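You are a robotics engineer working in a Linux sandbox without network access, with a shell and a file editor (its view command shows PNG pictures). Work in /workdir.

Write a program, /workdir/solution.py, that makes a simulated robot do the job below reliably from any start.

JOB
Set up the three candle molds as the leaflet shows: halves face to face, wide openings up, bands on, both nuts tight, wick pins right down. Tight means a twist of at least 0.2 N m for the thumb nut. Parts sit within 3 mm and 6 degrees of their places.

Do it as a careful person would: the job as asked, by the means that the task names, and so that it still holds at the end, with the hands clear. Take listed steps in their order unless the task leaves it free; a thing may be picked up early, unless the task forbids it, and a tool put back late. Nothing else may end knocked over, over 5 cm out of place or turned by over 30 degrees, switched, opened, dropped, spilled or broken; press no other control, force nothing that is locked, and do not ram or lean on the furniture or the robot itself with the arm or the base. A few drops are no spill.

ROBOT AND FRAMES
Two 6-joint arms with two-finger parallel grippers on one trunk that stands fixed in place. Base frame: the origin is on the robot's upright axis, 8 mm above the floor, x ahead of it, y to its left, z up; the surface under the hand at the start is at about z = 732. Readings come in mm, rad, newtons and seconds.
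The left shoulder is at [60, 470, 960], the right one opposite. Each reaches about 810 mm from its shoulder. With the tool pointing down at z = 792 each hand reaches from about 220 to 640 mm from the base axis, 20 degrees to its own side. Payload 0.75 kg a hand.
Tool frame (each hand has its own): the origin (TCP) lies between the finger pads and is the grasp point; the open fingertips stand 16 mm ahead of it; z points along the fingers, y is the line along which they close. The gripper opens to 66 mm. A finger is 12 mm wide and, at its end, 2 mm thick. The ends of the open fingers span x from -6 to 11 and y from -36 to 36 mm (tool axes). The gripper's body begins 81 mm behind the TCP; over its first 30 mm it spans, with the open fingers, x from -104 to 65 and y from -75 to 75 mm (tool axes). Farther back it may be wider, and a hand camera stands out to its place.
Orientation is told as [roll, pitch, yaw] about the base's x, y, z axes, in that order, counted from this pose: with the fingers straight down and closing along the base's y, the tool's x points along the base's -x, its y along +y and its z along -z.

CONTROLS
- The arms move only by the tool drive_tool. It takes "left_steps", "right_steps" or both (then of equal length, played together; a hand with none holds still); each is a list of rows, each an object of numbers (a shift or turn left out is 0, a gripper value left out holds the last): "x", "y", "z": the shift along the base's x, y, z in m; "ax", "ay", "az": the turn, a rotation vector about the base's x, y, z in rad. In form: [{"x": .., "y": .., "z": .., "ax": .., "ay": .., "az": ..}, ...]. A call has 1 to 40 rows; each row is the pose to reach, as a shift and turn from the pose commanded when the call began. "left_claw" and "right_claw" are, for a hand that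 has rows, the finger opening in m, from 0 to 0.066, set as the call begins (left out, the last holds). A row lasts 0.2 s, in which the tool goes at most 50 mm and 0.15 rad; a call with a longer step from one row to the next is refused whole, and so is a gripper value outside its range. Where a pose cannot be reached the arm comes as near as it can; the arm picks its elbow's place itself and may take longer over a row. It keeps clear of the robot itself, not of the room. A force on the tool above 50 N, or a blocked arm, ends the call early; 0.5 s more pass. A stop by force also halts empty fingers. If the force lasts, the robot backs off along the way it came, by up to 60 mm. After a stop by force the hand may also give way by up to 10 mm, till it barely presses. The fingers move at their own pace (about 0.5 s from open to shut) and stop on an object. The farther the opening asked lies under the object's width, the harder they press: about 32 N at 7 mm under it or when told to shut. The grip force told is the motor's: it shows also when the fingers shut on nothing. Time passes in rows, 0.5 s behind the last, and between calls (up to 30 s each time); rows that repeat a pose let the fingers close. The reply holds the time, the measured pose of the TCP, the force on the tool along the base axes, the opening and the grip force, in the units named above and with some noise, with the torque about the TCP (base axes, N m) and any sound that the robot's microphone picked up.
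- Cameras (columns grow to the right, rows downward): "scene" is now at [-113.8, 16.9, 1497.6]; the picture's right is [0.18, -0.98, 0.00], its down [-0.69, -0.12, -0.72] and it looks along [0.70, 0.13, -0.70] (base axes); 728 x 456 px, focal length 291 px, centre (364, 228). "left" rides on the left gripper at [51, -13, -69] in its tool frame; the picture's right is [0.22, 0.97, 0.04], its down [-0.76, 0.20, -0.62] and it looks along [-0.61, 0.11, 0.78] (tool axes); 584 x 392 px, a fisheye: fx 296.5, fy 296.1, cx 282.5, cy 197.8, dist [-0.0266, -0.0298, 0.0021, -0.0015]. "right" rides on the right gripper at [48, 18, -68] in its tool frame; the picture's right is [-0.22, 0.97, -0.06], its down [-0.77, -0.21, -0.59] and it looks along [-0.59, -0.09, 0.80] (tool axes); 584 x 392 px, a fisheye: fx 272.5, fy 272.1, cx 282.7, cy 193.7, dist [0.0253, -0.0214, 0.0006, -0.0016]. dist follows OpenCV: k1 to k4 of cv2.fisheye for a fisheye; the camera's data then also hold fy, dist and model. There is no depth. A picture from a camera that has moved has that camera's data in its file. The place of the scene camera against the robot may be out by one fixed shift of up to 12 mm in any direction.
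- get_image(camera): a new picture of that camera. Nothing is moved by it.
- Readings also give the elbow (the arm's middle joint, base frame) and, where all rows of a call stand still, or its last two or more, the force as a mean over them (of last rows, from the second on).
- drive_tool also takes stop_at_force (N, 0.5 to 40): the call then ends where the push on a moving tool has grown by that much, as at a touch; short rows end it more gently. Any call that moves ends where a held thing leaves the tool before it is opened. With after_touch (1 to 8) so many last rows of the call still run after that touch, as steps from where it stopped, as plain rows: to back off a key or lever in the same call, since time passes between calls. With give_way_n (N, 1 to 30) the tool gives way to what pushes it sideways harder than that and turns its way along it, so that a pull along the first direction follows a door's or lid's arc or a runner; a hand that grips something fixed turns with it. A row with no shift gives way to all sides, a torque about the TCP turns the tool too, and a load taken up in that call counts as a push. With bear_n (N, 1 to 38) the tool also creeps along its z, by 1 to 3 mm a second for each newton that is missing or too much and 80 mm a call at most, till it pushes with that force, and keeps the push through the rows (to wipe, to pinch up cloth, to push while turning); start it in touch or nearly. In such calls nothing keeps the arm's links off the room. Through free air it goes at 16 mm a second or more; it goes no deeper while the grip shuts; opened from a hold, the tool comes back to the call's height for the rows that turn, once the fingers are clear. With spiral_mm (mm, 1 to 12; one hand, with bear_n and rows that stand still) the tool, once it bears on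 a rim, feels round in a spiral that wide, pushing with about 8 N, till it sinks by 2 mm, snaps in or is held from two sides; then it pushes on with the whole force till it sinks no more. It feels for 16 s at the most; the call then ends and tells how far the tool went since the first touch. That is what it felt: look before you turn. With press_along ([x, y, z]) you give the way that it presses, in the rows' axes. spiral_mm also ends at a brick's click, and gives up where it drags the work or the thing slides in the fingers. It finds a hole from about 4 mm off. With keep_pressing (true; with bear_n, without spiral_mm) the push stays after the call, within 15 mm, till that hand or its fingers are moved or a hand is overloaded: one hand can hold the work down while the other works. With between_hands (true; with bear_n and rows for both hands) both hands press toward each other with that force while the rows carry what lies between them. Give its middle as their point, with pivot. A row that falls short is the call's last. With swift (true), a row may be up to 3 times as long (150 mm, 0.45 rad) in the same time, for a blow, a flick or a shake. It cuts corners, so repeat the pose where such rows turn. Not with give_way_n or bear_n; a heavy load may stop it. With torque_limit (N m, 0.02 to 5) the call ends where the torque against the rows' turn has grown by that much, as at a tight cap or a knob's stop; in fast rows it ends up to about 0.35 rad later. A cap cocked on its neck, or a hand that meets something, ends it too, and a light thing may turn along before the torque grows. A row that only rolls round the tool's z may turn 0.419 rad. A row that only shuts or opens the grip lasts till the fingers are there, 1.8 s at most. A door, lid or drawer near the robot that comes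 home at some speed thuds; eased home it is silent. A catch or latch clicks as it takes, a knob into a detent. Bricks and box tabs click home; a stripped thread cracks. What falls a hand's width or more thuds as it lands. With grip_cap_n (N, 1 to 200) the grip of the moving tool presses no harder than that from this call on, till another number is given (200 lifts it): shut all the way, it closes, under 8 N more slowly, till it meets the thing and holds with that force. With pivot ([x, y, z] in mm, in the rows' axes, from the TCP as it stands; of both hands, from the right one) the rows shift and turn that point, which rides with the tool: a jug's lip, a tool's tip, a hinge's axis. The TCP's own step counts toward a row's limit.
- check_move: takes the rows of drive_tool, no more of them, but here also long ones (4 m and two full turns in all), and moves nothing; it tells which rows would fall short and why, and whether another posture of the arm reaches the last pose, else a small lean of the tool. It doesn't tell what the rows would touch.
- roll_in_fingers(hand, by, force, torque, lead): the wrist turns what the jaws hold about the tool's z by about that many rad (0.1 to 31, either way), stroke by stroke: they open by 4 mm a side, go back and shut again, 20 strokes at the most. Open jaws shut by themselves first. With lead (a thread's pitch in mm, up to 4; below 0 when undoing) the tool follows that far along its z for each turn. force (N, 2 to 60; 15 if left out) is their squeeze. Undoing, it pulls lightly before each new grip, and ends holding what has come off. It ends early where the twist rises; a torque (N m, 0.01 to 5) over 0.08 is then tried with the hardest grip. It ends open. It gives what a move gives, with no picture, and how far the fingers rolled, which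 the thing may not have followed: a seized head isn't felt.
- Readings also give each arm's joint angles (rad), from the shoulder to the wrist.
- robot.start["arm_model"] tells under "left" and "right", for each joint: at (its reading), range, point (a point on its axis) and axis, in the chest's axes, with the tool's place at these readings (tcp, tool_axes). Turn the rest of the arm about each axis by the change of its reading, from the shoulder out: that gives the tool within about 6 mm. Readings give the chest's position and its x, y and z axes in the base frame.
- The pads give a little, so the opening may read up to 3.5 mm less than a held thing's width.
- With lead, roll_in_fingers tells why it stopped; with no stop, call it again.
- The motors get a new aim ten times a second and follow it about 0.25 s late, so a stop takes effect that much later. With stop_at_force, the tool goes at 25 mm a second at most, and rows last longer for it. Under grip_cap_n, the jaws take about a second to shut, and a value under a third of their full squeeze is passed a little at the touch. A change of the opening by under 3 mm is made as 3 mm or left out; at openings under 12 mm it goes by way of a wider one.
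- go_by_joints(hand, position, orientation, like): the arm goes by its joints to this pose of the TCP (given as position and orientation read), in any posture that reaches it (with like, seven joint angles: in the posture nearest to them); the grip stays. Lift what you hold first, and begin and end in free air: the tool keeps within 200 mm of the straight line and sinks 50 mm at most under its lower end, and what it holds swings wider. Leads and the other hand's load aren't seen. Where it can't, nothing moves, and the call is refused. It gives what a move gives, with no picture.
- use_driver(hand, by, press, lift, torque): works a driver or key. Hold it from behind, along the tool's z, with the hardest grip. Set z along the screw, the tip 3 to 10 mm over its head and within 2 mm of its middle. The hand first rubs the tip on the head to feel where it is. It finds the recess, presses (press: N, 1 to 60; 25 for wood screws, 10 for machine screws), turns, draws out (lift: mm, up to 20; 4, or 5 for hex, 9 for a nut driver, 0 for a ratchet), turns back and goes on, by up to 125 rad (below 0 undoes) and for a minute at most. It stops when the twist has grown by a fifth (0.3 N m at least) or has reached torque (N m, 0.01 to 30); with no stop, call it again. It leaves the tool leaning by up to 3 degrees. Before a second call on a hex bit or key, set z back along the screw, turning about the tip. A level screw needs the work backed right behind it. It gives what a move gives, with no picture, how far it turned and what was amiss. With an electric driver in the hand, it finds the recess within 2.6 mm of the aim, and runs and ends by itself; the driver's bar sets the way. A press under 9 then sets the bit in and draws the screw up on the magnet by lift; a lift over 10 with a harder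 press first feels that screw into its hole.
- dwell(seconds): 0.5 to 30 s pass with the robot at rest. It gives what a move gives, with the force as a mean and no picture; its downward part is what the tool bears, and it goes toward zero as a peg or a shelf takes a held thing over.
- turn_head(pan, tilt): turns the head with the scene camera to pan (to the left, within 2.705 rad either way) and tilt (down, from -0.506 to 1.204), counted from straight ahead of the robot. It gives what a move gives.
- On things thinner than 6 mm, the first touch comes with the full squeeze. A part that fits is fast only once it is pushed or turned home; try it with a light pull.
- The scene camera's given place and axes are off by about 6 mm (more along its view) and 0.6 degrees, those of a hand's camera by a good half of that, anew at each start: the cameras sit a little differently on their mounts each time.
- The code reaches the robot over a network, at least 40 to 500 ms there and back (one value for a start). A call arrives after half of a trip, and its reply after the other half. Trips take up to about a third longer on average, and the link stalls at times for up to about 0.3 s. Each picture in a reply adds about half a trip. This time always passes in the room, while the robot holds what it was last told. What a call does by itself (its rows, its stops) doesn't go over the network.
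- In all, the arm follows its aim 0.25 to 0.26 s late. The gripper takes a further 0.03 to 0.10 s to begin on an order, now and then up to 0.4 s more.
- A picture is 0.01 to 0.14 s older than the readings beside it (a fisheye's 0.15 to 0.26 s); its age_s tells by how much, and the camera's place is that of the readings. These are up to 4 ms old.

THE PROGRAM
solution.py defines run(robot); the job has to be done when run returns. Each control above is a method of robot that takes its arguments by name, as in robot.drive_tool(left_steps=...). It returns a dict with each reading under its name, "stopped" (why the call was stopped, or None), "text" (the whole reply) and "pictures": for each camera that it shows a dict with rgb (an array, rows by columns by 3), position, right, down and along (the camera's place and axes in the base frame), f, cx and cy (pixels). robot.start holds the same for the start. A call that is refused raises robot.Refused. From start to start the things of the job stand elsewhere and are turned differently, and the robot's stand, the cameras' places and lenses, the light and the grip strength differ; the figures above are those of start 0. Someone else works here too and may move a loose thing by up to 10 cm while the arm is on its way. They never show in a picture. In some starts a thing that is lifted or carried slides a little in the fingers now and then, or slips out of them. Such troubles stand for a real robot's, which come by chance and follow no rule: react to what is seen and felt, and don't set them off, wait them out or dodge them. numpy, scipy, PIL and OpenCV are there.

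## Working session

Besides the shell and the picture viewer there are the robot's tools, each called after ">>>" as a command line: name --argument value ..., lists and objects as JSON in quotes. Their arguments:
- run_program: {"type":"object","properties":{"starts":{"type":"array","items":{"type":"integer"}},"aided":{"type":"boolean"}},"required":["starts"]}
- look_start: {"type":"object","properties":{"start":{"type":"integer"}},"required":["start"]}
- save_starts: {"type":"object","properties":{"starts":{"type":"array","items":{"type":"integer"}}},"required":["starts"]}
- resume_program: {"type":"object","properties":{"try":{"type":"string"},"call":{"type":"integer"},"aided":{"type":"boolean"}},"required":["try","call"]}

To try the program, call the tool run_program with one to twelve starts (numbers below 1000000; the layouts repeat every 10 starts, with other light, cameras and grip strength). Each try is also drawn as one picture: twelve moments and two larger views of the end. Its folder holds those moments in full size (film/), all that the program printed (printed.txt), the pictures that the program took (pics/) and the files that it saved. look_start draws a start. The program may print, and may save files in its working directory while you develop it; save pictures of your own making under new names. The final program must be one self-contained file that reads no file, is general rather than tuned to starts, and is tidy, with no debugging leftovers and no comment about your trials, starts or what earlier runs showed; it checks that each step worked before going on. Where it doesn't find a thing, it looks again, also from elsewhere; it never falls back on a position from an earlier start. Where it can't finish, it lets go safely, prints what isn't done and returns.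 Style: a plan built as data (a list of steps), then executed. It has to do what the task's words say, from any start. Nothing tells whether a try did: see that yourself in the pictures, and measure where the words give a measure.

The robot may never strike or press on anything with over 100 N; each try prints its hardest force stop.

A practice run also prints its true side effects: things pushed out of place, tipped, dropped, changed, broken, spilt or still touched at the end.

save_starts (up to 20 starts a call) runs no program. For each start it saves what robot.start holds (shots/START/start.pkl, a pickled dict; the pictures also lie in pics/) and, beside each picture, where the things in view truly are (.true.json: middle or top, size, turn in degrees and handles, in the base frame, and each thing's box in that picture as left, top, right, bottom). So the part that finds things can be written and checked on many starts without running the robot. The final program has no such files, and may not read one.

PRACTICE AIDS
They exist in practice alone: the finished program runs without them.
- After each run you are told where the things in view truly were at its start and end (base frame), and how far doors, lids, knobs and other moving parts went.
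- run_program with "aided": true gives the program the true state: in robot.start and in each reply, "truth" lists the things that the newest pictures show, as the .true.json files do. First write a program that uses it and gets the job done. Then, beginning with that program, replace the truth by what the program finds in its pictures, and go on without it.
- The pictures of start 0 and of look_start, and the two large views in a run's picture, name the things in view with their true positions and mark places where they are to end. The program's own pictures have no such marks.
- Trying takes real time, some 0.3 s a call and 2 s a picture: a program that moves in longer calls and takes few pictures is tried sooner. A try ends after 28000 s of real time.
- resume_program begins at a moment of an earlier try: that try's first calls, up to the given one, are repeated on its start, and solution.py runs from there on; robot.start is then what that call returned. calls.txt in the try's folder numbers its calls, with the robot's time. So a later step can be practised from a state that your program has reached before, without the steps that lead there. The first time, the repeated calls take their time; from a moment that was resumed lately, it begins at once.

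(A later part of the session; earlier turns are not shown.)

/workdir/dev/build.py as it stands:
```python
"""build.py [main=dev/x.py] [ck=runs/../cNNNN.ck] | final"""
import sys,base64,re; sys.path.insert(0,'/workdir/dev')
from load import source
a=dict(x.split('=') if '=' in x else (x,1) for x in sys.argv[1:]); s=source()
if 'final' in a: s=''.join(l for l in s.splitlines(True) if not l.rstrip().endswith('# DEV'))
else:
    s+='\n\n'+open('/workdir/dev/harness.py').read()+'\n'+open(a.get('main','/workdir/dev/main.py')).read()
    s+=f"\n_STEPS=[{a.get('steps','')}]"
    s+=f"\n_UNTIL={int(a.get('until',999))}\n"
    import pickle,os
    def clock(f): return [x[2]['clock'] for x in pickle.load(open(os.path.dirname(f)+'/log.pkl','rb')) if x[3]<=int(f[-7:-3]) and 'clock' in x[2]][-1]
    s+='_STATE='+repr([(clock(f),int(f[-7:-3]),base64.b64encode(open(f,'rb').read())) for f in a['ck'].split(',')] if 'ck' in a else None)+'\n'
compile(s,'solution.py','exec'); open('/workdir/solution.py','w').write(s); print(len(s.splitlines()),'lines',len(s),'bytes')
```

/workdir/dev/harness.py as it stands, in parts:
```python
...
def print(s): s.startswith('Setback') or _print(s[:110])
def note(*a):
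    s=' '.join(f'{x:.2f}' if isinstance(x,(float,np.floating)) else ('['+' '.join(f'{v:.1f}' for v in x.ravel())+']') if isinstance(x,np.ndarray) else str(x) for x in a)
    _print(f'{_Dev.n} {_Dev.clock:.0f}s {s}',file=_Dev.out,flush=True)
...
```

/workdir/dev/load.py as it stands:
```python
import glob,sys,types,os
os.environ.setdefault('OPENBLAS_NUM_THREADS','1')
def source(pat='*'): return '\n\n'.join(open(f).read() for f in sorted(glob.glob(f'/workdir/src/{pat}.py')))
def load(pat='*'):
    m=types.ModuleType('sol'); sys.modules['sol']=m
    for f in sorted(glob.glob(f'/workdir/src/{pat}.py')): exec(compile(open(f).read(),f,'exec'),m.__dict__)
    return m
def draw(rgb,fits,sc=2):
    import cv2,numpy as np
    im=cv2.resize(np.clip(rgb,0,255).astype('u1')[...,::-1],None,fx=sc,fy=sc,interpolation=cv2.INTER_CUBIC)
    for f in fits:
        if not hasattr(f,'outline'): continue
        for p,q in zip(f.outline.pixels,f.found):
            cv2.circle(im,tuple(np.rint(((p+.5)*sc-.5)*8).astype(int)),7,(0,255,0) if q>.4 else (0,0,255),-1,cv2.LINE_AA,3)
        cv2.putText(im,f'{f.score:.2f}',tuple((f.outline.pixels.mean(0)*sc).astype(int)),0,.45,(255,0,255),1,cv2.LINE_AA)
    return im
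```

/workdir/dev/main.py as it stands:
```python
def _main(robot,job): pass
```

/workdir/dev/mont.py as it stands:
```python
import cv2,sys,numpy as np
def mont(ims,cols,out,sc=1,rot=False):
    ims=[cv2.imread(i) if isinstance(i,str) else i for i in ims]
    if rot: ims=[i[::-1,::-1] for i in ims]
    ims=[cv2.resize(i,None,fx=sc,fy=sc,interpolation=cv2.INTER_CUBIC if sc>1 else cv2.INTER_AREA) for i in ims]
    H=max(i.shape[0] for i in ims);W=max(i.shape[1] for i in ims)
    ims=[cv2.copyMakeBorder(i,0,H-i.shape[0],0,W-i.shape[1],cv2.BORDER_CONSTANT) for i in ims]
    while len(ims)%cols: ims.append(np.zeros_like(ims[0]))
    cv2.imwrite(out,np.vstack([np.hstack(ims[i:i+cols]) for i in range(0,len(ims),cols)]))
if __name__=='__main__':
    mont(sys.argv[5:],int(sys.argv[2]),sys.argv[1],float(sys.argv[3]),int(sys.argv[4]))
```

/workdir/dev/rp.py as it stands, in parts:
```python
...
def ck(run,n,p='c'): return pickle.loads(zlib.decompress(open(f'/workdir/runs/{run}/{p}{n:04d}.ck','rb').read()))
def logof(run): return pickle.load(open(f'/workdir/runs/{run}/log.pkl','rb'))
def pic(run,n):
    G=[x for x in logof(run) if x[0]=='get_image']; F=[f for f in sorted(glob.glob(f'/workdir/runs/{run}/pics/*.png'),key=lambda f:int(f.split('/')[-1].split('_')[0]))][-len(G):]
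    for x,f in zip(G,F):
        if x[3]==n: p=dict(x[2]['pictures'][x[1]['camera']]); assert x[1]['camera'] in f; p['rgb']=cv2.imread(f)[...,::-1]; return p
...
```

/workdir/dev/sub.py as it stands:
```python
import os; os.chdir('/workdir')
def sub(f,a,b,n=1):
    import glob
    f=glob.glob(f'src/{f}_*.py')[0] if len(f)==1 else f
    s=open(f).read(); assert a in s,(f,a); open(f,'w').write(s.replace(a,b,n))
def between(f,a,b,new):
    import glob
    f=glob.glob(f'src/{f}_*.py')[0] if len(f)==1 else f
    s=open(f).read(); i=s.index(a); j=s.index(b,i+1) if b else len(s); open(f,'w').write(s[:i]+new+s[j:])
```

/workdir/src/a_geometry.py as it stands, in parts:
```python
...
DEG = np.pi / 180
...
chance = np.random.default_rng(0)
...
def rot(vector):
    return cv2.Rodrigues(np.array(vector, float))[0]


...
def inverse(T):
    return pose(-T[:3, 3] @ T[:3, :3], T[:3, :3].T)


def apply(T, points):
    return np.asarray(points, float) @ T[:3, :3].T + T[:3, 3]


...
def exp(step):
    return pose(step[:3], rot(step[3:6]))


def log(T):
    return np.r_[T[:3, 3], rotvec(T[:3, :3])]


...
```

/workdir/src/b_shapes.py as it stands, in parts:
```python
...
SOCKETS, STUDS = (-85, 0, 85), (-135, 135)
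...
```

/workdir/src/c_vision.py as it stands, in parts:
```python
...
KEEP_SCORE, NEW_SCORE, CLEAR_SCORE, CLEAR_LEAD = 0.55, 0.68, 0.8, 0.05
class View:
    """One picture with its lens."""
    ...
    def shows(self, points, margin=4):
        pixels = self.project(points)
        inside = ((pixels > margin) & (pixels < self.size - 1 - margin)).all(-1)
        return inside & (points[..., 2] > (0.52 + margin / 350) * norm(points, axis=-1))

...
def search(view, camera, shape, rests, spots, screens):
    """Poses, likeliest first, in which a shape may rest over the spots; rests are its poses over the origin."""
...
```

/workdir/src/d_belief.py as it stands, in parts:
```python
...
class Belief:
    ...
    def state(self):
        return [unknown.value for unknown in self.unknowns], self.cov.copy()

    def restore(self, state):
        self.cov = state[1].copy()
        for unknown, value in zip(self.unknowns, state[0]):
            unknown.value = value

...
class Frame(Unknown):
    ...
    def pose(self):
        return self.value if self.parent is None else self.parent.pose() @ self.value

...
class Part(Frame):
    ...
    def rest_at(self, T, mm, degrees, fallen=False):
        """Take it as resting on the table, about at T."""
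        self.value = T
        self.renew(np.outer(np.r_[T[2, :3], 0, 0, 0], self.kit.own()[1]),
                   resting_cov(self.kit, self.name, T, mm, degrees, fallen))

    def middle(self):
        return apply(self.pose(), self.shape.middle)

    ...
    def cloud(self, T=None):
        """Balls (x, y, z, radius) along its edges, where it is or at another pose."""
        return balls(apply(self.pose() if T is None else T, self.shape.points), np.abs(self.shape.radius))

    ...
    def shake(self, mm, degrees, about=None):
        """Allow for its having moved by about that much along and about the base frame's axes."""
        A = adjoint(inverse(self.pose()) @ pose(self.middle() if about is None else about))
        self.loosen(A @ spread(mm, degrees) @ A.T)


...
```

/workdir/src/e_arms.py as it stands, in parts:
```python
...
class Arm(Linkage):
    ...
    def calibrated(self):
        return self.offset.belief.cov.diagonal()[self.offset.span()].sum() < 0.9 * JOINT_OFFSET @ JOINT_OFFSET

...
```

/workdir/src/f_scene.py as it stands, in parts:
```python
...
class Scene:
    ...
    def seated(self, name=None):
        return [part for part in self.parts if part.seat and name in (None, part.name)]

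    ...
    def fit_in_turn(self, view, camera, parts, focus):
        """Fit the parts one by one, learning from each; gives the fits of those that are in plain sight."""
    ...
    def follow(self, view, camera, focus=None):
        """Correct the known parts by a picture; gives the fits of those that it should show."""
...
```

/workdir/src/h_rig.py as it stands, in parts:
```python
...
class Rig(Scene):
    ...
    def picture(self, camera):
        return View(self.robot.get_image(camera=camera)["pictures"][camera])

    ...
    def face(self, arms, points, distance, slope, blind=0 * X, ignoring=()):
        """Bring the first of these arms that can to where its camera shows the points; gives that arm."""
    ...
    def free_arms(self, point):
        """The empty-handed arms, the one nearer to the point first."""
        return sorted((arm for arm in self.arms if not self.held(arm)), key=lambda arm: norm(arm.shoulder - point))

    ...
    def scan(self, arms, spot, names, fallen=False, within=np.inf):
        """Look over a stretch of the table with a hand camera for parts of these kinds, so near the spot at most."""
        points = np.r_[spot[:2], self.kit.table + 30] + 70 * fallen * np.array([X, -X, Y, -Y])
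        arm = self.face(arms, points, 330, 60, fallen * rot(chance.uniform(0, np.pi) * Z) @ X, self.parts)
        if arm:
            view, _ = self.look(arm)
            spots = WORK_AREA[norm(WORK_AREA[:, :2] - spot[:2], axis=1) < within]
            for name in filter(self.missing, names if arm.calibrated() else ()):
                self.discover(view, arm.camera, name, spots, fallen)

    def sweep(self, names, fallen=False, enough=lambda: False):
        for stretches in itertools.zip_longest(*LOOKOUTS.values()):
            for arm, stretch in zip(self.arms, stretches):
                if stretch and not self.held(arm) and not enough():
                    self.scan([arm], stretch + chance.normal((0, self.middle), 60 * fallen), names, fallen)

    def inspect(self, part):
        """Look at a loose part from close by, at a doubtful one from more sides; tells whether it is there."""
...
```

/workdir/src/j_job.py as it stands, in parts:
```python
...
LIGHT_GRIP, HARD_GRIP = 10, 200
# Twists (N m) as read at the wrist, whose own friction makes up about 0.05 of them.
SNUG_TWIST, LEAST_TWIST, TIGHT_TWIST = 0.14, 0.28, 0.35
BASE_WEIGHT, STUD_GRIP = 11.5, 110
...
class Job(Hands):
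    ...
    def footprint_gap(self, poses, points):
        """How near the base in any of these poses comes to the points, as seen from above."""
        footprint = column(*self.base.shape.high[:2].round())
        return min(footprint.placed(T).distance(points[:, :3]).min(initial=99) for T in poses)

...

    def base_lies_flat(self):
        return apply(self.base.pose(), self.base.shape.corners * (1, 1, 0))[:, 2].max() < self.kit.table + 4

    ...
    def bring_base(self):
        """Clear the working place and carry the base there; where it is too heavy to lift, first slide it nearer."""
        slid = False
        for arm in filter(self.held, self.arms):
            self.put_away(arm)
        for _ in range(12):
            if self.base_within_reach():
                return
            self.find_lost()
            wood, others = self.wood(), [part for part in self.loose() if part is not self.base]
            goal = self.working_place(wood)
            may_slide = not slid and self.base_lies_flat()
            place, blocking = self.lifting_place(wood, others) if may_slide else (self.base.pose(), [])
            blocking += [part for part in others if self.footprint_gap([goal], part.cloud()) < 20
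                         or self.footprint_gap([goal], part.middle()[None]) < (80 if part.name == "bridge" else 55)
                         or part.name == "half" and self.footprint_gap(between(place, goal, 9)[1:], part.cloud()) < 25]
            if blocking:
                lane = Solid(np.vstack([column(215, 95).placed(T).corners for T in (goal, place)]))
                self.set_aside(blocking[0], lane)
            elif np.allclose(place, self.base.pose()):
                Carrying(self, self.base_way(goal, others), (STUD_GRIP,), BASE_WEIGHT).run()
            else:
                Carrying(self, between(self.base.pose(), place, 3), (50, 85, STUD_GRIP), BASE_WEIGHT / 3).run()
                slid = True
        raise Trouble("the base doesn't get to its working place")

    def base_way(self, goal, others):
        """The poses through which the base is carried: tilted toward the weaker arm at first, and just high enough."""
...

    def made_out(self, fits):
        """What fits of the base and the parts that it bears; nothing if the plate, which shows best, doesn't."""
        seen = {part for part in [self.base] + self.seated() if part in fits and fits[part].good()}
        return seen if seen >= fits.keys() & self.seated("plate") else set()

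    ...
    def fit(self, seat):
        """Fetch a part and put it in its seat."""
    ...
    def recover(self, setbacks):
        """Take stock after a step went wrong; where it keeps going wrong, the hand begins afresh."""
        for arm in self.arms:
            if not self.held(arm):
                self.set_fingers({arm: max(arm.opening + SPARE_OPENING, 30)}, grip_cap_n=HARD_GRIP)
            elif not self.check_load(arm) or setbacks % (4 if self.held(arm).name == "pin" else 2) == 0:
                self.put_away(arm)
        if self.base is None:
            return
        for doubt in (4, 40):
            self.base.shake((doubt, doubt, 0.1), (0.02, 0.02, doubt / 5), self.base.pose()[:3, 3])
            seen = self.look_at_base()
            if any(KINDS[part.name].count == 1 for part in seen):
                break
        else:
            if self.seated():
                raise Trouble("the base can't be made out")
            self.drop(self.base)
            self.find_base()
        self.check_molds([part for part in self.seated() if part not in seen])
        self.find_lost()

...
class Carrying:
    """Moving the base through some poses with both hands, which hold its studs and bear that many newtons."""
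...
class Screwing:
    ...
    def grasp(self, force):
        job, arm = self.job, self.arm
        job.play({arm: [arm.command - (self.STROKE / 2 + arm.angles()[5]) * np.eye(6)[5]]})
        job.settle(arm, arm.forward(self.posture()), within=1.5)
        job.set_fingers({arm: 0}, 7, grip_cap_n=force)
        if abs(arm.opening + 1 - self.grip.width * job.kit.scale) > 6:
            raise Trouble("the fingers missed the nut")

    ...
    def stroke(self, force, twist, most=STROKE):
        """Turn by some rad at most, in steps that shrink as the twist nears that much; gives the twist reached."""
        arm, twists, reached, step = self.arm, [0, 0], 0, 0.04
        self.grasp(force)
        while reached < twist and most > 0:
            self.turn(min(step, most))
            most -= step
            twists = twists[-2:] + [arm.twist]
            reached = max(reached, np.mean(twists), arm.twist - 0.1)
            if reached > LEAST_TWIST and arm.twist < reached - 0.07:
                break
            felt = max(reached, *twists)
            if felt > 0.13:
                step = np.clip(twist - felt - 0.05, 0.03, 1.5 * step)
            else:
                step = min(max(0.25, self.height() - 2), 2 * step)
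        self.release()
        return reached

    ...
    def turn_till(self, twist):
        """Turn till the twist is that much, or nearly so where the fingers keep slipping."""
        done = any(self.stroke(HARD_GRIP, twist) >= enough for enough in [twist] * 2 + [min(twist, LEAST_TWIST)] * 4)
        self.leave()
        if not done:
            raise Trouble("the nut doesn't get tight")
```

```bash
cd /workdir/dev && python3 - <<'E'
from rp import *
for name,k,r,n in logof('041_start85'):
    if (n in (809,810,811,820,830,836,837,838,839,850,858) or 859<=n<=885) and 'left_position' in r and name!='get_image':
        print(n,round(r['clock'],1),r['left_position'],np.array(r['left_orientation']),r['left_ft_force'],r['left_ft_torque'],r['left_gripper_width'],r['left_grip_force'])
for name,k,r,n in logof('041_start85'):
    if n in(779,807,860,888):
        print(n,[(t['name'][-4:],t.get('centre'),t.get('yaw')) for t in r['truth'] if t['name'][-3:] in('ase','nut')])
E
grep -n "twist" ../src/e_arms.py; cd ../runs/041_start85; python3 /workdir/dev/mont.py /workdir/v/m.jpg 2 0.5 0 o0807.jpg o0860.jpg o0888.jpg o0899.jpg
```

```text
809 1751.1 [282.4, 142.1, 878.7] [-0.    0.    1.58] [0.6, -0.7, -0.9] [0.03, -0.02, -0.01] 38.2 0.1
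810 1753.3 [282.3, 142.0, 878.7] [-0.    0.    1.58] [0.6, -0.1, -0.3] [0.01, 0.05, 0.03] 25.1 33.7
811 1754.4 [282.3, 142.0, 878.8] [-0.    0.    1.55] [1.0, 0.3, -0.5] [0.02, 0.02, 0.08] 25.1 33.2
820 1765.6 [283.4, 142.3, 878.4] [-0.01 -0.01 -0.3 ] [2.0, -0.7, -1.0] [0.12, 0.03, 0.11] 25.1 33.2
830 1777.3 [282.8, 143.7, 878.3] [ 0.   -0.   -1.67] [0.6, 1.1, -1.5] [0.01, -0.04, 0.13] 25.1 33.0
836 1783.7 [282.5, 143.3, 878.5] [ 0.   -0.   -2.23] [-0.7, 0.5, -0.4] [-0.01, -0.05, 0.15] 25.1 32.6
837 1784.8 [282.8, 143.4, 878.5] [ 0.    0.   -2.33] [2.4, -0.3, -0.6] [0.02, 0.08, -0.01] 24.3 32.8
838 1785.8 [282.9, 143.6, 878.6] [ 0.    0.   -2.44] [0.5, 1.4, -0.2] [-0.04, -0.01, 0.02] 23.4 33.2
839 1786.9 [282.5, 142.9, 878.6] [ 0.01  0.   -2.54] [0.0, 0.0, 0.3] [-0.01, -0.07, 0.17] 23.2 33.1
850 1798.6 [283.1, 142.2, 878.7] [0.01 0.   2.92] [0.9, -0.6, 0.8] [0.16, -0.06, 0.27] 23.2 32.6
858 1807.1 [283.8, 142.3, 878.9] [0.01 0.01 2.71] [1.2, -2.1, 1.0] [0.12, 0.19, 0.28] 23.4 32.9
859 1808.6 [282.3, 141.1, 879.3] [0.01 0.01 2.7 ] [0.4, -0.9, -1.3] [0.03, 0.01, 0.01] 38.4 0.1
861 1817.1 [282.0, 140.6, 880.0] [-0.01  0.01  1.59] [0.1, 0.2, -1.8] [-0.05, 0.01, 0.06] 38.4 0.1
862 1818.1 [281.7, 142.0, 877.8] [-0.    0.    1.58] [-1.8, 2.6, 0.2] [-0.06, -0.02, -0.01] 38.4 0.1
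863 1820.4 [281.9, 142.1, 877.8] [-0.    0.    1.58] [0.0, 1.2, 1.1] [0.1, 0.16, -0.06] 25.1 33.2
864 1821.5 [281.9, 142.2, 877.7] [-0.    0.    1.56] [-2.2, 1.8, 1.0] [-0.05, 0.04, 0.18] 25.1 33.4
865 1822.5 [281.8, 142.4, 877.7] [-0.    0.    1.49] [-1.8, 1.7, -0.7] [-0.06, -0.01, 0.12] 24.9 33.4
866 1823.6 [281.6, 141.8, 877.7] [-0.    0.    1.39] [-1.8, 0.5, 1.6] [0.09, 0.03, -0.09] 24.1 33.3
867 1824.7 [281.1, 141.0, 877.6] [-0.    0.    1.28] [-1.5, 0.9, -0.3] [-0.11, -0.19, 0.03] 23.4 32.9
868 1825.9 [282.1, 141.7, 877.7] [-0.    0.    1.06] [-2.0, -0.3, 2.4] [-0.03, 0.05, 0.17] 23.4 33.2
869 1827.0 [282.8, 141.7, 877.7] [-0.    0.    0.92] [-1.5, 2.0, 2.4] [-0.05, -0.07, 0.15] 23.4 33.2
870 1828.1 [283.3, 141.9, 877.7] [-0.    0.    0.79] [-0.8, 1.0, 0.7] [-0.04, 0.0, 0.1] 23.6 32.9
871 1829.1 [282.7, 141.5, 877.7] [-0.    0.    0.68] [-1.3, 0.4, 0.8] [-0.15, -0.09, 0.24] 23.8 32.6
872 1830.2 [282.1, 141.1, 877.7] [-0.   0.   0.6] [-1.4, 1.1, 1.0] [0.01, -0.01, 0.13] 23.4 32.8
873 1831.3 [280.1, 139.9, 877.3] [-0.    0.    0.54] [-1.6, -1.3, 2.0] [0.01, -0.06, 0.09] 16.8 32.8
874 1832.3 [280.5, 140.0, 877.3] [-0.    0.    0.49] [-2.5, 1.5, 5.5] [-0.04, -0.08, 0.24] 16.8 33.7
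875 1833.4 [281.1, 140.7, 877.7] [-0.    0.    0.44] [-1.9, 0.7, 5.2] [0.0, -0.05, 0.35] 16.6 32.6
876 1834.5 [281.8, 141.5, 877.4] [-0.    0.    0.36] [-3.5, 2.1, 6.1] [-0.11, -0.05, -0.07] 14.2 33.2
877 1835.5 [281.8, 141.5, 877.4] [-0.    0.    0.33] [-1.9, 1.2, 6.5] [0.01, 0.0, -0.08] 13.0 32.8
878 1836.6 [281.9, 141.5, 877.4] [-0.   0.   0.3] [-2.1, 1.6, 6.2] [0.02, 0.0, -0.1] 11.7 32.6
879 1837.7 [281.9, 141.5, 877.5] [-0.    0.    0.26] [-1.6, 1.0, 6.7] [-0.02, -0.02, -0.06] 10.7 33.6
880 1838.8 [282.1, 141.6, 877.5] [-0.    0.    0.21] [-1.8, 0.5, 6.5] [0.04, 0.0, -0.12] 9.2 32.3
881 1839.8 [282.1, 141.7, 877.5] [-0.    0.    0.17] [-0.4, 1.3, 7.1] [0.06, -0.02, -0.03] 8.5 32.4
882 1840.9 [282.2, 141.8, 877.5] [-0.    0.    0.12] [-1.2, 1.9, 7.2] [0.03, 0.03, 0.02] 8.1 33.5
883 1842.0 [282.3, 141.8, 877.5] [-0.    0.    0.09] [-1.1, 1.0, 6.3] [0.07, -0.03, 0.15] 7.9 33.0
884 1842.8 [284.1, 142.2, 877.7] [-0.01 -0.    0.02] [0.3, 0.8, 0.2] [-0.09, -0.02, 0.02] 0.0 23.5
885 1844.5 [284.2, 142.4, 877.7] [-0.01 -0.    0.02] [0.4, -1.2, -0.3] [0.05, 0.05, 0.02] 30.0 0.1
779 [('base', [275.0, 16.0, 805.0], -93.0), (' nut', [281.0, 143.0, 867.0], -147.0), (' nut', [269.0, -110.0, 865.0], 10.0)]
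807 [('base', [276.0, 17.0, 805.0], -93.0), (' nut', [282.0, 143.0, 866.0], -89.0)]
860 [('base', [274.0, 16.0, 805.0], -94.0), (' nut', [282.0, 142.0, 865.0], 4.0)]
888 [('base', [254.0, 19.0, 805.0], -114.0), (' nut', [305.0, 134.0, 865.0], -9.0)]
28:        self.opening, self.twist = start[side + "_gripper_width"], 0.0
43:        self.twist = reply[self.side + "_ft_torque"][2]
```

View /workdir/v/m.jpg

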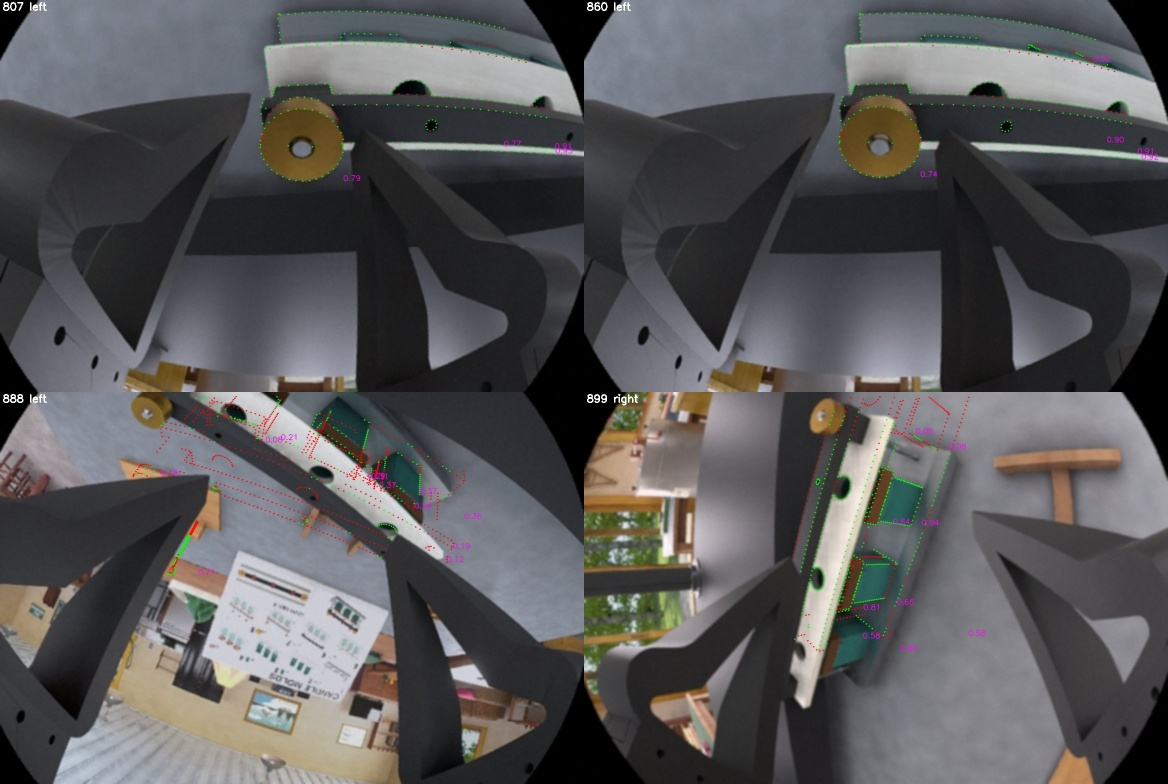

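```bash
cd /workdir && cat > dev/t_open.py <<'E'
import sys,glob,re,numpy as np
for f in sorted(sum((glob.glob(f'/workdir/runs/{r}_*/trace.txt') for r in sys.argv[1:]),[])):
    out=f.split('/')[-2][9:]; step=0; cur=[]; fr={14:[],16:[]}
    for l in open(f):
        k=re.search(r'===== (\d+) ',l)
        if k:
            step=int(k[1])
            if 17<=step<=20: out+=' |'+'rLRL'[step-17]
        if 'turned' in l and 'twist' in l:
            w=l.split(); cur.append([float(w[i]) for i in (3,7,9)])
            if step in fr: fr[step].append(cur[-1][1])
        elif cur:
            a=np.array(cur); cur=[]
            if 18<=step<=20: out+=f' {a[:,0].sum():.1f}:{int(100*np.convolve(np.r_[0,0,a[:,1]],np.ones(3)/3,"valid").max())}'+(f'({a[:,2].min()-a[0,2]:.1f})' if np.ptp(a[:,2])>.4 else '')
    print(out,' fr',*[f'{np.mean(v):.3f}' for v in fr.values() if v])
E
python3 dev/t_open.py 033 034 037 041
```

```text
50 |r |L 4.6:35 |R 0.2:39(-0.7) |L 0.1:36  fr 0.033 0.028
51 |r |L 4.5:35 |R 0.0:25 |L 0.1:37  fr 0.034 0.028
52 |r |L 4.9:31 |R 0.2:40 |L 0.1:36  fr 0.026 0.027
53 |r |L 0.2:37 |R 5.2:20 4.3:34(-1.9) |L 0.2:20(-1.3)  fr 0.039 0.032
54 |r |L 0.0:30 |R 2.9:43 |L 0.0:27  fr 0.036 0.035
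55 |r |L 2.8:34 |R 0.0:24 |L 0.1:37  fr 0.024 0.022
56 |r |L 0.0:28 |R 1.1:36 |L 0.0:25  fr 0.034 0.031
57 |r |L 0.2:23(-0.8) |R 4.0:30 |L 0.2:17(-1.0)  fr 0.036 0.078
58 |r |L 4.2:41 |R 0.3:33(-1.8) |L 0.3:37(-1.2)  fr 0.026 0.019
59 |r |L 3.8:35 |R 0.3:41(-1.2) |L 0.2:32  fr 0.026 0.023
60 |r |L 5.2:12 2.5:37 |R 0.1:38 |L 0.2:35(-0.4)  fr 0.022 0.016
61 |r |L 4.9:37 |R 0.1:40 |L 0.2:42  fr 0.017 0.021
62 |r |L 5.2:10 1.5:35 |R 0.0:28 |L 0.1:35  fr 0.030 0.035
63 |r |L 5.2:16(-0.4) 0.7:35 |R 0.1:31 0.2:30(-0.4) 0.2:32 |L 0.4:40(-1.8)  fr 0.029 0.020
64  fr
65 |r |L 5.2:13 0.8:37 |R 0.2:39(-1.1) |L 0.1:39  fr 0.023 0.022
66 |r |L 5.2:15 1.3:38(-2.0) |R 0.3:36(-1.0) |L 0.1:30 0.6:39(-1.7)  fr 0.025 0.023
67 |r |L 5.2:12(-0.4) 3.3:36(-2.1) |R 0.5:39(-2.0) |L 0.1:36  fr 0.029 0.030
68 |r |L 5.2:10 3.1:35 |R 0.5:39(-1.9) |L 0.1:34  fr 0.035 0.031
69 |r |L 5.2:11(-0.5) 2.4:40(-0.7) |R 0.5:19(-1.7) |L 0.1:38  fr 0.018 0.021
70 |r |L 5.2:8 4.9:36(-1.8) |R 0.3:40(-0.7) |L 0.2:37  fr 0.015 0.018
71 |r |L 4.8:35 |R 0.1:38 |L 0.2:32 0.1:35  fr 0.031 0.025
72 |r |L 5.2:11(-0.4) 0.5:28 |R 0.0:26 |L 0.0:27  fr 0.022 0.024
73 |r |L 5.2:13 1.0:37(-0.5) |R 0.1:30(-0.5) 0.1:32 0.1:38 |L 0.2:31(-0.5)  fr 0.023 0.028
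74 |r |L 5.2:9 1.4:35 |R 0.0:29 |L 0.2:36  fr 0.033 0.018
75 |r |L 5.2:11 1.9:37(-0.5) |R 0.1:38(-0.7) |L 0.0:30  fr 0.032 0.026
76 |r |L 5.2:11 1.8:37 |R 0.0:28 |L 0.2:40(-1.8)  fr 0.020 0.029
77 |r |L 4.8:35 |R 0.0:35 |L 0.1:37  fr 0.031 0.023
78 |r |L 4.7:36 |R 0.0:46 |L 0.1:36  fr 0.034 0.028
79 |r |L 5.2:32(-1.3) 0.0:24 |R 0.0:27 |L 0.0:38  fr 0.022 0.014
80 |r |L 5.2:21 0.1:32 |R 0.3:37(-1.7) |L 0.0:25  fr 0.025 0.019
81 |r |L 5.2:12(-1.5) 2.9:37(-1.7) |R 0.1:33(0.0) 0.1:35 |L 0.1:29 0.1:28 0.1:32  fr 0.025 0.019
82 |r |L 2.9:37 |R 0.0:25 |L 0.1:37  fr 0.024 0.024
84 |r |L 4.4:34 |R 0.2:38(-1.1) |L 0.1:30(-0.8) 0.3:35(-1.5)  fr 0.022 0.029
85 |r |L 5.2:10 5.2:26(-1.9) 1.5:22(-17.2) |L |L |L |L |L |L |L |L |L |L |L  fr 0.032 0.030
87  fr
89 |r |L 5.2:16(-0.8) 0.0:21 |R 0.2:29(-0.7) 0.4:41(-2.0) |L 0.0:25  fr 0.023 0.024
91 |r |L 5.2:35 |R 0.1:37 |L 0.5:37(-1.9)  fr 0.031 0.033
```

```bash
cd /workdir && sed -n '/def state/,/def absorb/p;/^class Frame/,/^class Kit/p;/^class Part/,$p' src/d_belief.py | grep -v '^$'; sed -n '/def vantage/,$p' src/g_room.py
```

```text
    def state(self):
        return [unknown.value for unknown in self.unknowns], self.cov.copy()
    def restore(self, state):
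        self.cov = state[1].copy()
        for unknown, value in zip(self.unknowns, state[0]):
            unknown.value = value
    def absorb(self, compare, information, gradient=0):
class Frame(Unknown):
    """An uncertain pose in its parent's frame, or in the robot's base frame if it has no parent."""
    def __init__(self, belief, parent, T, cov):
        super().__init__(belief, T, cov)
        self.parent = parent
    def nudge(self, step):
        self.value = self.value @ exp(step)
    def pose(self):
        return self.value if self.parent is None else self.parent.pose() @ self.value
    def jacobian(self):
        return self.own() + (0 if self.parent is None else adjoint(inverse(self.value)) @ self.parent.jacobian())
    def seen_from(self, other):
        """The pose in another frame, and its Jacobian."""
        if other is None:
            return self.pose(), self.jacobian()
        T = inverse(other.pose()) @ self.pose()
        return T, self.jacobian() - adjoint(inverse(T)) @ other.jacobian()
    def attach(self, parent):
        self.value, J = self.seen_from(parent)
        self.parent = parent
        self.renew(J)
class Kit(Unknown):
class Part(Frame):
    """One part; trust rises with each close picture that shows it where it is thought to be, and falls otherwise.
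    lead is by how much the way it is thought to be turned has fitted better than any other,
    and misses how often it wasn't there when a hand came to take it.
    """
    trust, misses, lead, fallen, seat, width = 0, 0, 0.0, False, None, None
    def __init__(self, kit, name, T, fallen=False):
        super().__init__(kit.belief, None, T, np.eye(6))
        self.kit, self.name, self.fallen = kit, name, fallen
        self.rest_at(T, 40, 30, fallen)
    shape = property(lambda self: self.kit.shape(self.name))
    upright = property(lambda self: self.pose()[2, 2] > 0.9)
    def rest_at(self, T, mm, degrees, fallen=False):
        """Take it as resting on the table, about at T."""
        self.value = T
        self.renew(np.outer(np.r_[T[2, :3], 0, 0, 0], self.kit.own()[1]),
                   resting_cov(self.kit, self.name, T, mm, degrees, fallen))
    def middle(self):
        return apply(self.pose(), self.shape.middle)
    def solids(self):
        T = self.pose()
        return [solid.placed(T) for solid in self.shape.solids]
    def cloud(self, T=None):
        """Balls (x, y, z, radius) along its edges, where it is or at another pose."""
        return balls(apply(self.pose() if T is None else T, self.shape.points), np.abs(self.shape.radius))
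    def relabel(self, R):
        """Take it as turned by R about its middle."""
        swap = turned(np.eye(4), rotvec(R), self.shape.middle)
        self.value = self.value @ swap
        self.renew(adjoint(inverse(swap)) @ self.own())
    def unseat(self):
        self.seat = None
        self.attach(None)
    def slip(self, mm, degrees, askew=0.3):
        """Allow for its having slid and turned between the fingers that hold it."""
        A = adjoint(inverse(self.value) @ pose(TIP / 2))
        self.loosen(A @ spread(mm * np.array((1, 0.3, 1)), degrees * np.array((askew, 1, askew))) @ A.T)
    def shake(self, mm, degrees, about=None):
        """Allow for its having moved by about that much along and about the base frame's axes."""
        A = adjoint(inverse(self.pose()) @ pose(self.middle() if about is None else about))
        self.loosen(A @ spread(mm, degrees) @ A.T)
def resting_cov(kit, name, T, mm, degrees, fallen=False):
    """How far a part that rests about at T may lie from there; one that fell may lean on something."""
    lean, raised = (12, 20) if fallen else (KINDS[name].lean, KINDS[name].raised)
    A = adjoint(inverse(T) @ pose(apply(T, kit.shape(name).middle * (1, 1, name != "base"))))
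    return A @ spread((mm, mm, raised), (lean, lean, degrees)) @ A.T
    def vantage(self, arm, points, solids, distance, slope, blind=0 * X):
        """A tool pose from which the camera sees the points, best from that far and steep, not along blind."""
        target, now, options = points.mean(0), arm.angles(), []
        gaze = rot(np.cross(unit(TIP + 18 * X - arm.camera.value[:3, 3]), Z))
        for yaw, down, spin in itertools.product(range(0, 360, 20), range(15, 90, 15), range(0, 360, 60)):
            look = rot(yaw * DEG * Z) @ rot((90 + down) * DEG * Y)
            R = look @ rot(spin * DEG * Z) @ gaze
            poor = sum(angle(target - place, look[:, 2]) < 28 * DEG for place in self.poor_views)
            for farther in (1, 1.3, 1.7, 2.2):
                T = pose(target - farther * distance * look[:, 2] - R @ arm.camera.value[:3, 3], R)
                q = arm.joints(T)
                if arm.slack(q) > 0.1:
                    options.append((1.5 * farther + abs(down - slope) / 30 + 0.12 * norm(q - now)
                                    + norm(backed(T, arm.hand)[:3, 3] - arm.shoulder) / 300
                                    + 3 * (unit(look[:2, 2]) @ blind[:2]) ** 2 + 2 * poor, T, q))
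        body, best, blocked = open_hand(WIDE_OPEN), (np.inf, None), 0
        for cost, T, q in sorted(options, key=lambda option: option[0]):
            if cost > best[0] or blocked > 20:
                break
            if body.lowest(T) > self.table + 60 and self.gap(arm, q, body) > 25:
                to_camera = inverse(T @ arm.camera.value)
                seen = apply(to_camera, points)
                cost += 5 * hidden(seen, in_the_way([s.placed(to_camera) for s in solids], seen), 1, 6).mean()
                if cost < best[0] and self.route(arm, T, body)[0] > 0.4:
                    best = cost, T
                blocked += cost < best[0]
        return best[1]


@lru_cache(None)
def open_hand(opening):
    return Body(hand_solids(opening))
```

```bash
cd /workdir && python3 - <<'E'
import sys; sys.path.insert(0,'dev')
from sub import sub,between
# bare working place
sub('h','for name in filter(self.missing, names if arm.calibrated() else ()):','for name in names if arm.calibrated() else ():')
sub('h','''                    self.scan([arm], stretch + chance.normal((0, self.middle), 60 * fallen), names, fallen)''',
'''                    spot = stretch + chance.normal((0, self.middle), 60 * fallen)
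                    self.scan([arm], spot, filter(self.missing, names), fallen)''')
sub('j','''    def base_lies_flat(self):''','''    def seems_bare(self, T):
        """Whether a close look shows no small part that has got unseen to where the base is to stand."""
        known = list(self.parts)
        for arm, x in zip(self.arms, SOCKETS[::2]):
            self.scan([arm], apply(T, x * X), ("half", "band", "nut", "pin"), True, 130)
            for part in self.parts:
                if part not in known and self.footprint_gap([T], part.cloud()) < 20:
                    self.inspect(part)
                    return False
        return True

    def base_lies_flat(self):''')
sub('j','''            elif np.allclose(place, self.base.pose()):
                Carrying(self, self.base_way(goal, others), (STUD_GRIP,), BASE_WEIGHT).run()
            else:
                Carrying(self, between(self.base.pose(), place, 3), (50, 85, STUD_GRIP), BASE_WEIGHT / 3).run()
                slid = True
''','''            elif not np.allclose(place, self.base.pose()):
                Carrying(self, between(self.base.pose(), place, 3), (50, 85, STUD_GRIP), BASE_WEIGHT / 3).run()
                slid = True
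            elif self.seems_bare(goal):
                others = [part for part in others if part in self.parts]
                Carrying(self, self.base_way(goal, others), (STUD_GRIP,), BASE_WEIGHT).run()
''')
sub('j','''                others = [part for part in others if part in self.parts]
''','')
# re-finding the base
sub('j','''    def made_out(self, fits):''','''    def seek_base(self):
        """Look at the whole of the base from afar, to find it again after a shove."""
        points = apply(self.base.pose(), np.array([(1.2 * x, 0, 70) for x in (*STUDS, 0)]))
        arm = self.face(self.free_arms(self.base.middle()), points, 330, 50, Y, self.parts)
        if arm:
            self.refit_base(self.picture(arm.side), arm.camera)

    def refit_base(self, view, camera):
        """Fit the base and what it bears from many poses, and keep the outcome in which most of it fits."""
        parts = sorted([self.base] + self.seated(), key=lambda part: part.name != "plate")
        T, before, outcomes = self.base.pose(), self.belief.state(), []
        for degrees, x in itertools.product(range(-35, 36, 5), SOCKETS):
            self.belief.restore(before)
            self.base.rest_at(T @ pose(x * X, rot(degrees * DEG * Z)), 30, 3)
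            fits = self.fit_in_turn(view, camera, parts, None).values()
            outcomes.append((sum((fit.score - KEEP_SCORE) * fit.extent for fit in fits), self.belief.state()))
        note('  refit base', np.sort([o[0] for o in outcomes])[::-1][:6])  # DEV
        self.belief.restore(max(outcomes + [(0, before)], key=lambda outcome: outcome[0])[1])

    def made_out(self, fits):''')
sub('j','''        for doubt in (4, 40):
            self.base.shake((doubt, doubt, 0.1), (0.02, 0.02, doubt / 5), self.base.pose()[:3, 3])
''','''        for afresh in (setbacks % 3 == 0, True):
            if afresh:
                self.seek_base()
            self.base.shake((4, 4, 0.1), (0.02, 0.02, 1), self.base.pose()[:3, 3])
''')
# screwing
sub('j','''        self.grasp(force)
        while reached < twist and most > 0:
''','''        self.grasp(force)
        off_the_nut = arm.opening - 2.8
        while reached < twist and most > 0 and arm.opening > off_the_nut:
''')
sub('j','''        done = any(self.stroke(HARD_GRIP, twist) >= enough for enough in [twist] * 2 + [min(twist, LEAST_TWIST)] * 4)
''','''        twists = itertools.accumulate((self.stroke(HARD_GRIP, twist) for _ in range(6)), max)
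        done = any(most >= twist or strokes > 2 and most >= LEAST_TWIST for strokes, most in enumerate(twists, 1))
''')
sub('j','0.14, 0.28, 0.35','0.14, 0.27, 0.35')
sub('j','about 0.05 of them','about 0.04 of them')
E
grep -n "^SOCKETS\|STUDS =\|SOCKETS," src/b_shapes.py | head -3; grep -n "def forget" -A8 src/d_belief.py
cat > dev/t_refit.py <<'E'
from rp import *
import os,re,time
from multiprocessing import Pool
m.note=lambda *a:0
def one(a):
    run,n=a; rng=np.random.default_rng(n)
    j=ck(run,n,'l'); x=[x for x in logof(run) if x[3]==n][0]; arm=j.arms[x[1]['camera']=='right']; view=View(pic(run,n))
    j2=ck(run,n,'l'); j2.follow(view,j2.arms[x[1]['camera']=='right'].camera,j2.focus); T0=j2.base.pose()
    ends=apply(inverse(arm.camera.pose())@T0,[(-150,0,70),(150,0,70)])
    if not view.shows(ends).all(): return None
    d=np.r_[rng.normal(0,35,2),0,0,0,rng.uniform(-.5,.5)]
    j.base.value=j.base.value@exp(d); t=time.time()
    j.refit_base(view,arm.camera); e=log(inverse(T0)@j.base.pose())
    return run,n,len(j.seated()),d[[0,1,5]]*(1,1,57),e[[0,1,5]]*(1,1,57),round(time.time()-t,1)
if __name__=='__main__':
    J=[]
    for run in [r for r in sorted(os.listdir('/workdir/runs')) if r[:3] in('037',)]:
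        L=[int(l.split()[0]) for l in open(f'/workdir/runs/{run}/trace.txt') if ' look ' in l and re.search(r'base:0\.[89]',l)]
        L=[n for n in L if n>130]; J+=[(run,n) for n in L[::len(L)//9]]
    with Pool(2) as P: R=[r for r in P.map(one,J,1) if r]
    print(len(R),'mean t',np.mean([r[-1] for r in R]),'with plate',sum(r[2]>9 for r in R))
    for r in R:
        if np.abs(r[4]).max()>4: print(*r)
E
cd dev; time OMP_NUM_THREADS=1 timeout 570 python3 t_refit.py
```

```text
7:SOCKETS, STUDS = (-85, 0, 85), (-135, 135)
62:    def forget(self):
63-        self.belief.cov = np.delete(np.delete(self.belief.cov, self.span(), 0), self.span(), 1)
64-        self.belief.unknowns.remove(self)
65-
66-
67-class Frame(Unknown):
68-    """An uncertain pose in its parent's frame, or in the robot's base frame if it has no parent."""
69-
70-    def __init__(self, belief, parent, T, cov):
58 mean t 12.88103448275862 with plate 23
037_start70 266 5 [ 52.33 -35.41  23.52] [-13.88  -5.88   3.36] 8.3
037_start71 136 1 [  1.37 -55.51 -21.86] [-2.78 -4.51 -1.66] 4.8
037_start73 278 5 [ 30.33  -2.07 -12.51] [ 4.63  1.84 -0.13] 8.2
037_start76 139 1 [-30.53 -53.05 -20.41] [85.76 -5.34 -0.03] 5.0
037_start79 178 2 [ -3.65 -21.66 -28.31] [-10.25  -0.19   0.38] 6.1
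037_start79 312 5 [ 24.66 -25.49   3.55] [ 82.65  -3.46 -11.48] 5.5
037_start81 188 3 [ 44.1  -46.05  19.24] [85.66 -0.15  0.06] 9.6
real	6m51.262s
user	13m14.288s
sys	0m0.965s
```

```bash
cd /workdir && python3 dev/build.py ck=runs/041_start85/c0776.ck,runs/041_start85/c0899.ck
```

```text
2781 lines 1079811 bytes
```

>>> resume_program --try "041_start85" --call 899 --aided true

```text
start 85: the program ran to its end; ended at 2548 s after 286 calls; force stops 0; side effects: none; picture: runs/042_start85/film.png
truly, at the start (base frame, mm): mold base middle [546.0, 67.0, 805.0], turned -93.0 degrees; mold half middle [325.0, 392.0, 778.0], turned -158.0 degrees; mold half middle [449.0, 591.0, 778.0], turned -2.0 degrees; mold half middle [359.0, 243.0, 778.0], turned -175.0 degrees; mold half middle [566.0, 446.0, 785.0], turned -61.0 degrees; mold half middle [639.0, 79.0, 778.0], turned -146.0 degrees; mold half middle [433.0, 278.0, 778.0], turned 176.0 degrees; mold band middle [538.0, -162.0, 749.0], turned 104.0 degrees; wick pin middle [590.0, -187.0, 807.0], turned -94.0 degrees; mold band middle [534.0, -257.0, 749.0], turned 76.0 degrees; wick pin middle [585.0, -243.0, 807.0], turned -94.0 degrees; mold band middle [577.0, -358.0, 747.0], turned 112.0 degrees; wick pin middle [581.0, -299.0, 807.0], turned -94.0 degrees; pouring plate middle [462.0, 56.0, 761.0], turned -91.0 degrees; pin bridge middle [317.0, 20.0, 748.0], turned -85.0 degrees; thumb nut middle [427.0, -181.0, 742.0], turned -109.0 degrees
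truly, at the end (base frame, mm): mold base middle [255.0, 18.0, 805.0], turned -115.0 degrees; mold half middle [245.0, 22.0, 785.0], turned 66.0 degrees; mold half middle [231.0, -59.0, 785.0], turned -115.0 degrees; mold half middle [278.0, 95.0, 785.0], turned 66.0 degrees; mold half middle [264.0, 14.0, 785.0], turned -114.0 degrees; mold half middle [212.0, -51.0, 785.0], turned 65.0 degrees; mold half middle [297.0, 86.0, 785.0], turned -114.0 degrees; mold band middle [221.0, -54.0, 811.0], turned 65.0 degrees; wick pin middle [222.0, -56.0, 809.0], turned -72.0 degrees; mold band middle [254.0, 18.0, 811.0], turned -114.0 degrees; wick pin middle [256.0, 18.0, 809.0], turned 36.0 degrees; mold band middle [287.0, 91.0, 811.0], turned 66.0 degrees; wick pin middle [289.0, 90.0, 809.0], turned 37.0 degrees; pouring plate middle [255.0, 17.0, 831.0], turned -114.0 degrees; pin bridge middle [255.0, 17.0, 847.0], turned 65.0 degrees; thumb nut middle [307.0, 133.0, 865.0], turned -18.0 degrees
The molds are set up.
```

>>> resume_program --try "041_start85" --call 776 --aided true

```text
start 85: the program ran to its end; ended at 3095 s after 497 calls; force stops 0; side effects: none; picture: runs/043_start85/film.png
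truly, at the start (base frame, mm): mold base middle [546.0, 67.0, 805.0], turned -93.0 degrees; mold half middle [325.0, 392.0, 778.0], turned -158.0 degrees; mold half middle [449.0, 591.0, 778.0], turned -2.0 degrees; mold half middle [359.0, 243.0, 778.0], turned -175.0 degrees; mold half middle [566.0, 446.0, 785.0], turned -61.0 degrees; mold half middle [639.0, 79.0, 778.0], turned -146.0 degrees; mold half middle [433.0, 278.0, 778.0], turned 176.0 degrees; mold band middle [538.0, -162.0, 749.0], turned 104.0 degrees; wick pin middle [590.0, -187.0, 807.0], turned -94.0 degrees; mold band middle [534.0, -257.0, 749.0], turned 76.0 degrees; wick pin middle [585.0, -243.0, 807.0], turned -94.0 degrees; mold band middle [577.0, -358.0, 747.0], turned 112.0 degrees; wick pin middle [581.0, -299.0, 807.0], turned -94.0 degrees; pouring plate middle [462.0, 56.0, 761.0], turned -91.0 degrees; pin bridge middle [317.0, 20.0, 748.0], turned -85.0 degrees; thumb nut middle [427.0, -181.0, 742.0], turned -109.0 degrees
truly, at the end (base frame, mm): mold base middle [345.0, -94.0, 805.0], turned 180.0 degrees; mold half middle [345.0, -83.0, 785.0], turned 0.0 degrees; mold half middle [265.0, -104.0, 785.0], turned 180.0 degrees; mold half middle [425.0, -84.0, 785.0], turned 0.0 degrees; mold half middle [345.0, -104.0, 785.0], turned 180.0 degrees; mold half middle [265.0, -83.0, 785.0], turned 0.0 degrees; mold half middle [424.0, -105.0, 785.0], turned 180.0 degrees; mold band middle [265.0, -93.0, 811.0], turned 0.0 degrees; wick pin middle [266.0, -95.0, 809.0], turned 121.0 degrees; mold band middle [345.0, -94.0, 811.0], turned 179.0 degrees; wick pin middle [345.0, -93.0, 809.0], turned -31.0 degrees; mold band middle [424.0, -94.0, 811.0], turned 0.0 degrees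; wick pin middle [425.0, -95.0, 809.0], turned 86.0 degrees; pouring plate middle [344.0, -94.0, 831.0], turned 180.0 degrees; pin bridge middle [345.0, -94.0, 847.0], turned 0.0 degrees; thumb nut middle [471.0, -95.0, 865.0], turned -85.0 degrees
The molds are set up.
```

```bash
cd /workdir && python3 dev/build.py ck=runs/041_start87/c0070.ck
```

```text
2781 lines 701573 bytes
```

>>> resume_program --try "041_start87" --call 70 --aided true

```text
start 87: the program ran to its end; ended at 2494 s after 966 calls; force stops 0; side effects: none; picture: runs/044_start87/film.png
truly, at the start (base frame, mm): mold base middle [592.0, 153.0, 827.0], turned -101.0 degrees; mold half middle [703.0, 459.0, 796.0], turned 76.0 degrees; mold half middle [341.0, 423.0, 796.0], turned -3.0 degrees; mold half middle [295.0, 128.0, 796.0], turned -135.0 degrees; mold half middle [634.0, 543.0, 804.0], turned -94.0 degrees; mold half middle [780.0, 437.0, 796.0], turned 80.0 degrees; mold half middle [432.0, 398.0, 796.0], turned 142.0 degrees; mold band middle [532.0, -97.0, 763.0], turned 43.0 degrees; wick pin middle [612.0, -89.0, 830.0], turned -75.0 degrees; mold band middle [558.0, -170.0, 763.0], turned 94.0 degrees; wick pin middle [628.0, -151.0, 830.0], turned -75.0 degrees; mold band middle [525.0, -319.0, 760.0], turned 20.0 degrees; wick pin middle [645.0, -213.0, 830.0], turned -75.0 degrees; pouring plate middle [472.0, 160.0, 773.0], turned 92.0 degrees; pin bridge middle [400.0, 128.0, 768.0], turned 100.0 degrees; thumb nut middle [484.0, -149.0, 763.0], turned 142.0 degrees
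truly, at the end (base frame, mm): mold base middle [260.0, 16.0, 827.0], turned -91.0 degrees; mold half middle [250.0, 107.0, 804.0], turned 89.0 degrees; mold half middle [271.0, -75.0, 804.0], turned -91.0 degrees; mold half middle [272.0, 17.0, 804.0], turned -91.0 degrees; mold half middle [249.0, 17.0, 804.0], turned 89.0 degrees; mold half middle [248.0, -75.0, 804.0], turned 89.0 degrees; mold half middle [274.0, 107.0, 804.0], turned -91.0 degrees; mold band middle [262.0, 108.0, 834.0], turned 89.0 degrees; wick pin middle [260.0, 16.0, 832.0], turned -107.0 degrees; mold band middle [259.0, -74.0, 834.0], turned -91.0 degrees; wick pin middle [263.0, 108.0, 832.0], turned 17.0 degrees; mold band middle [261.0, 18.0, 834.0], turned 89.0 degrees; wick pin middle [259.0, -75.0, 832.0], turned -66.0 degrees; pouring plate middle [260.0, 16.0, 857.0], turned 89.0 degrees; pin bridge middle [261.0, 15.0, 875.0], turned -91.0 degrees; thumb nut middle [262.0, 161.0, 897.0], turned 22.0 degrees
The molds are set up.
```

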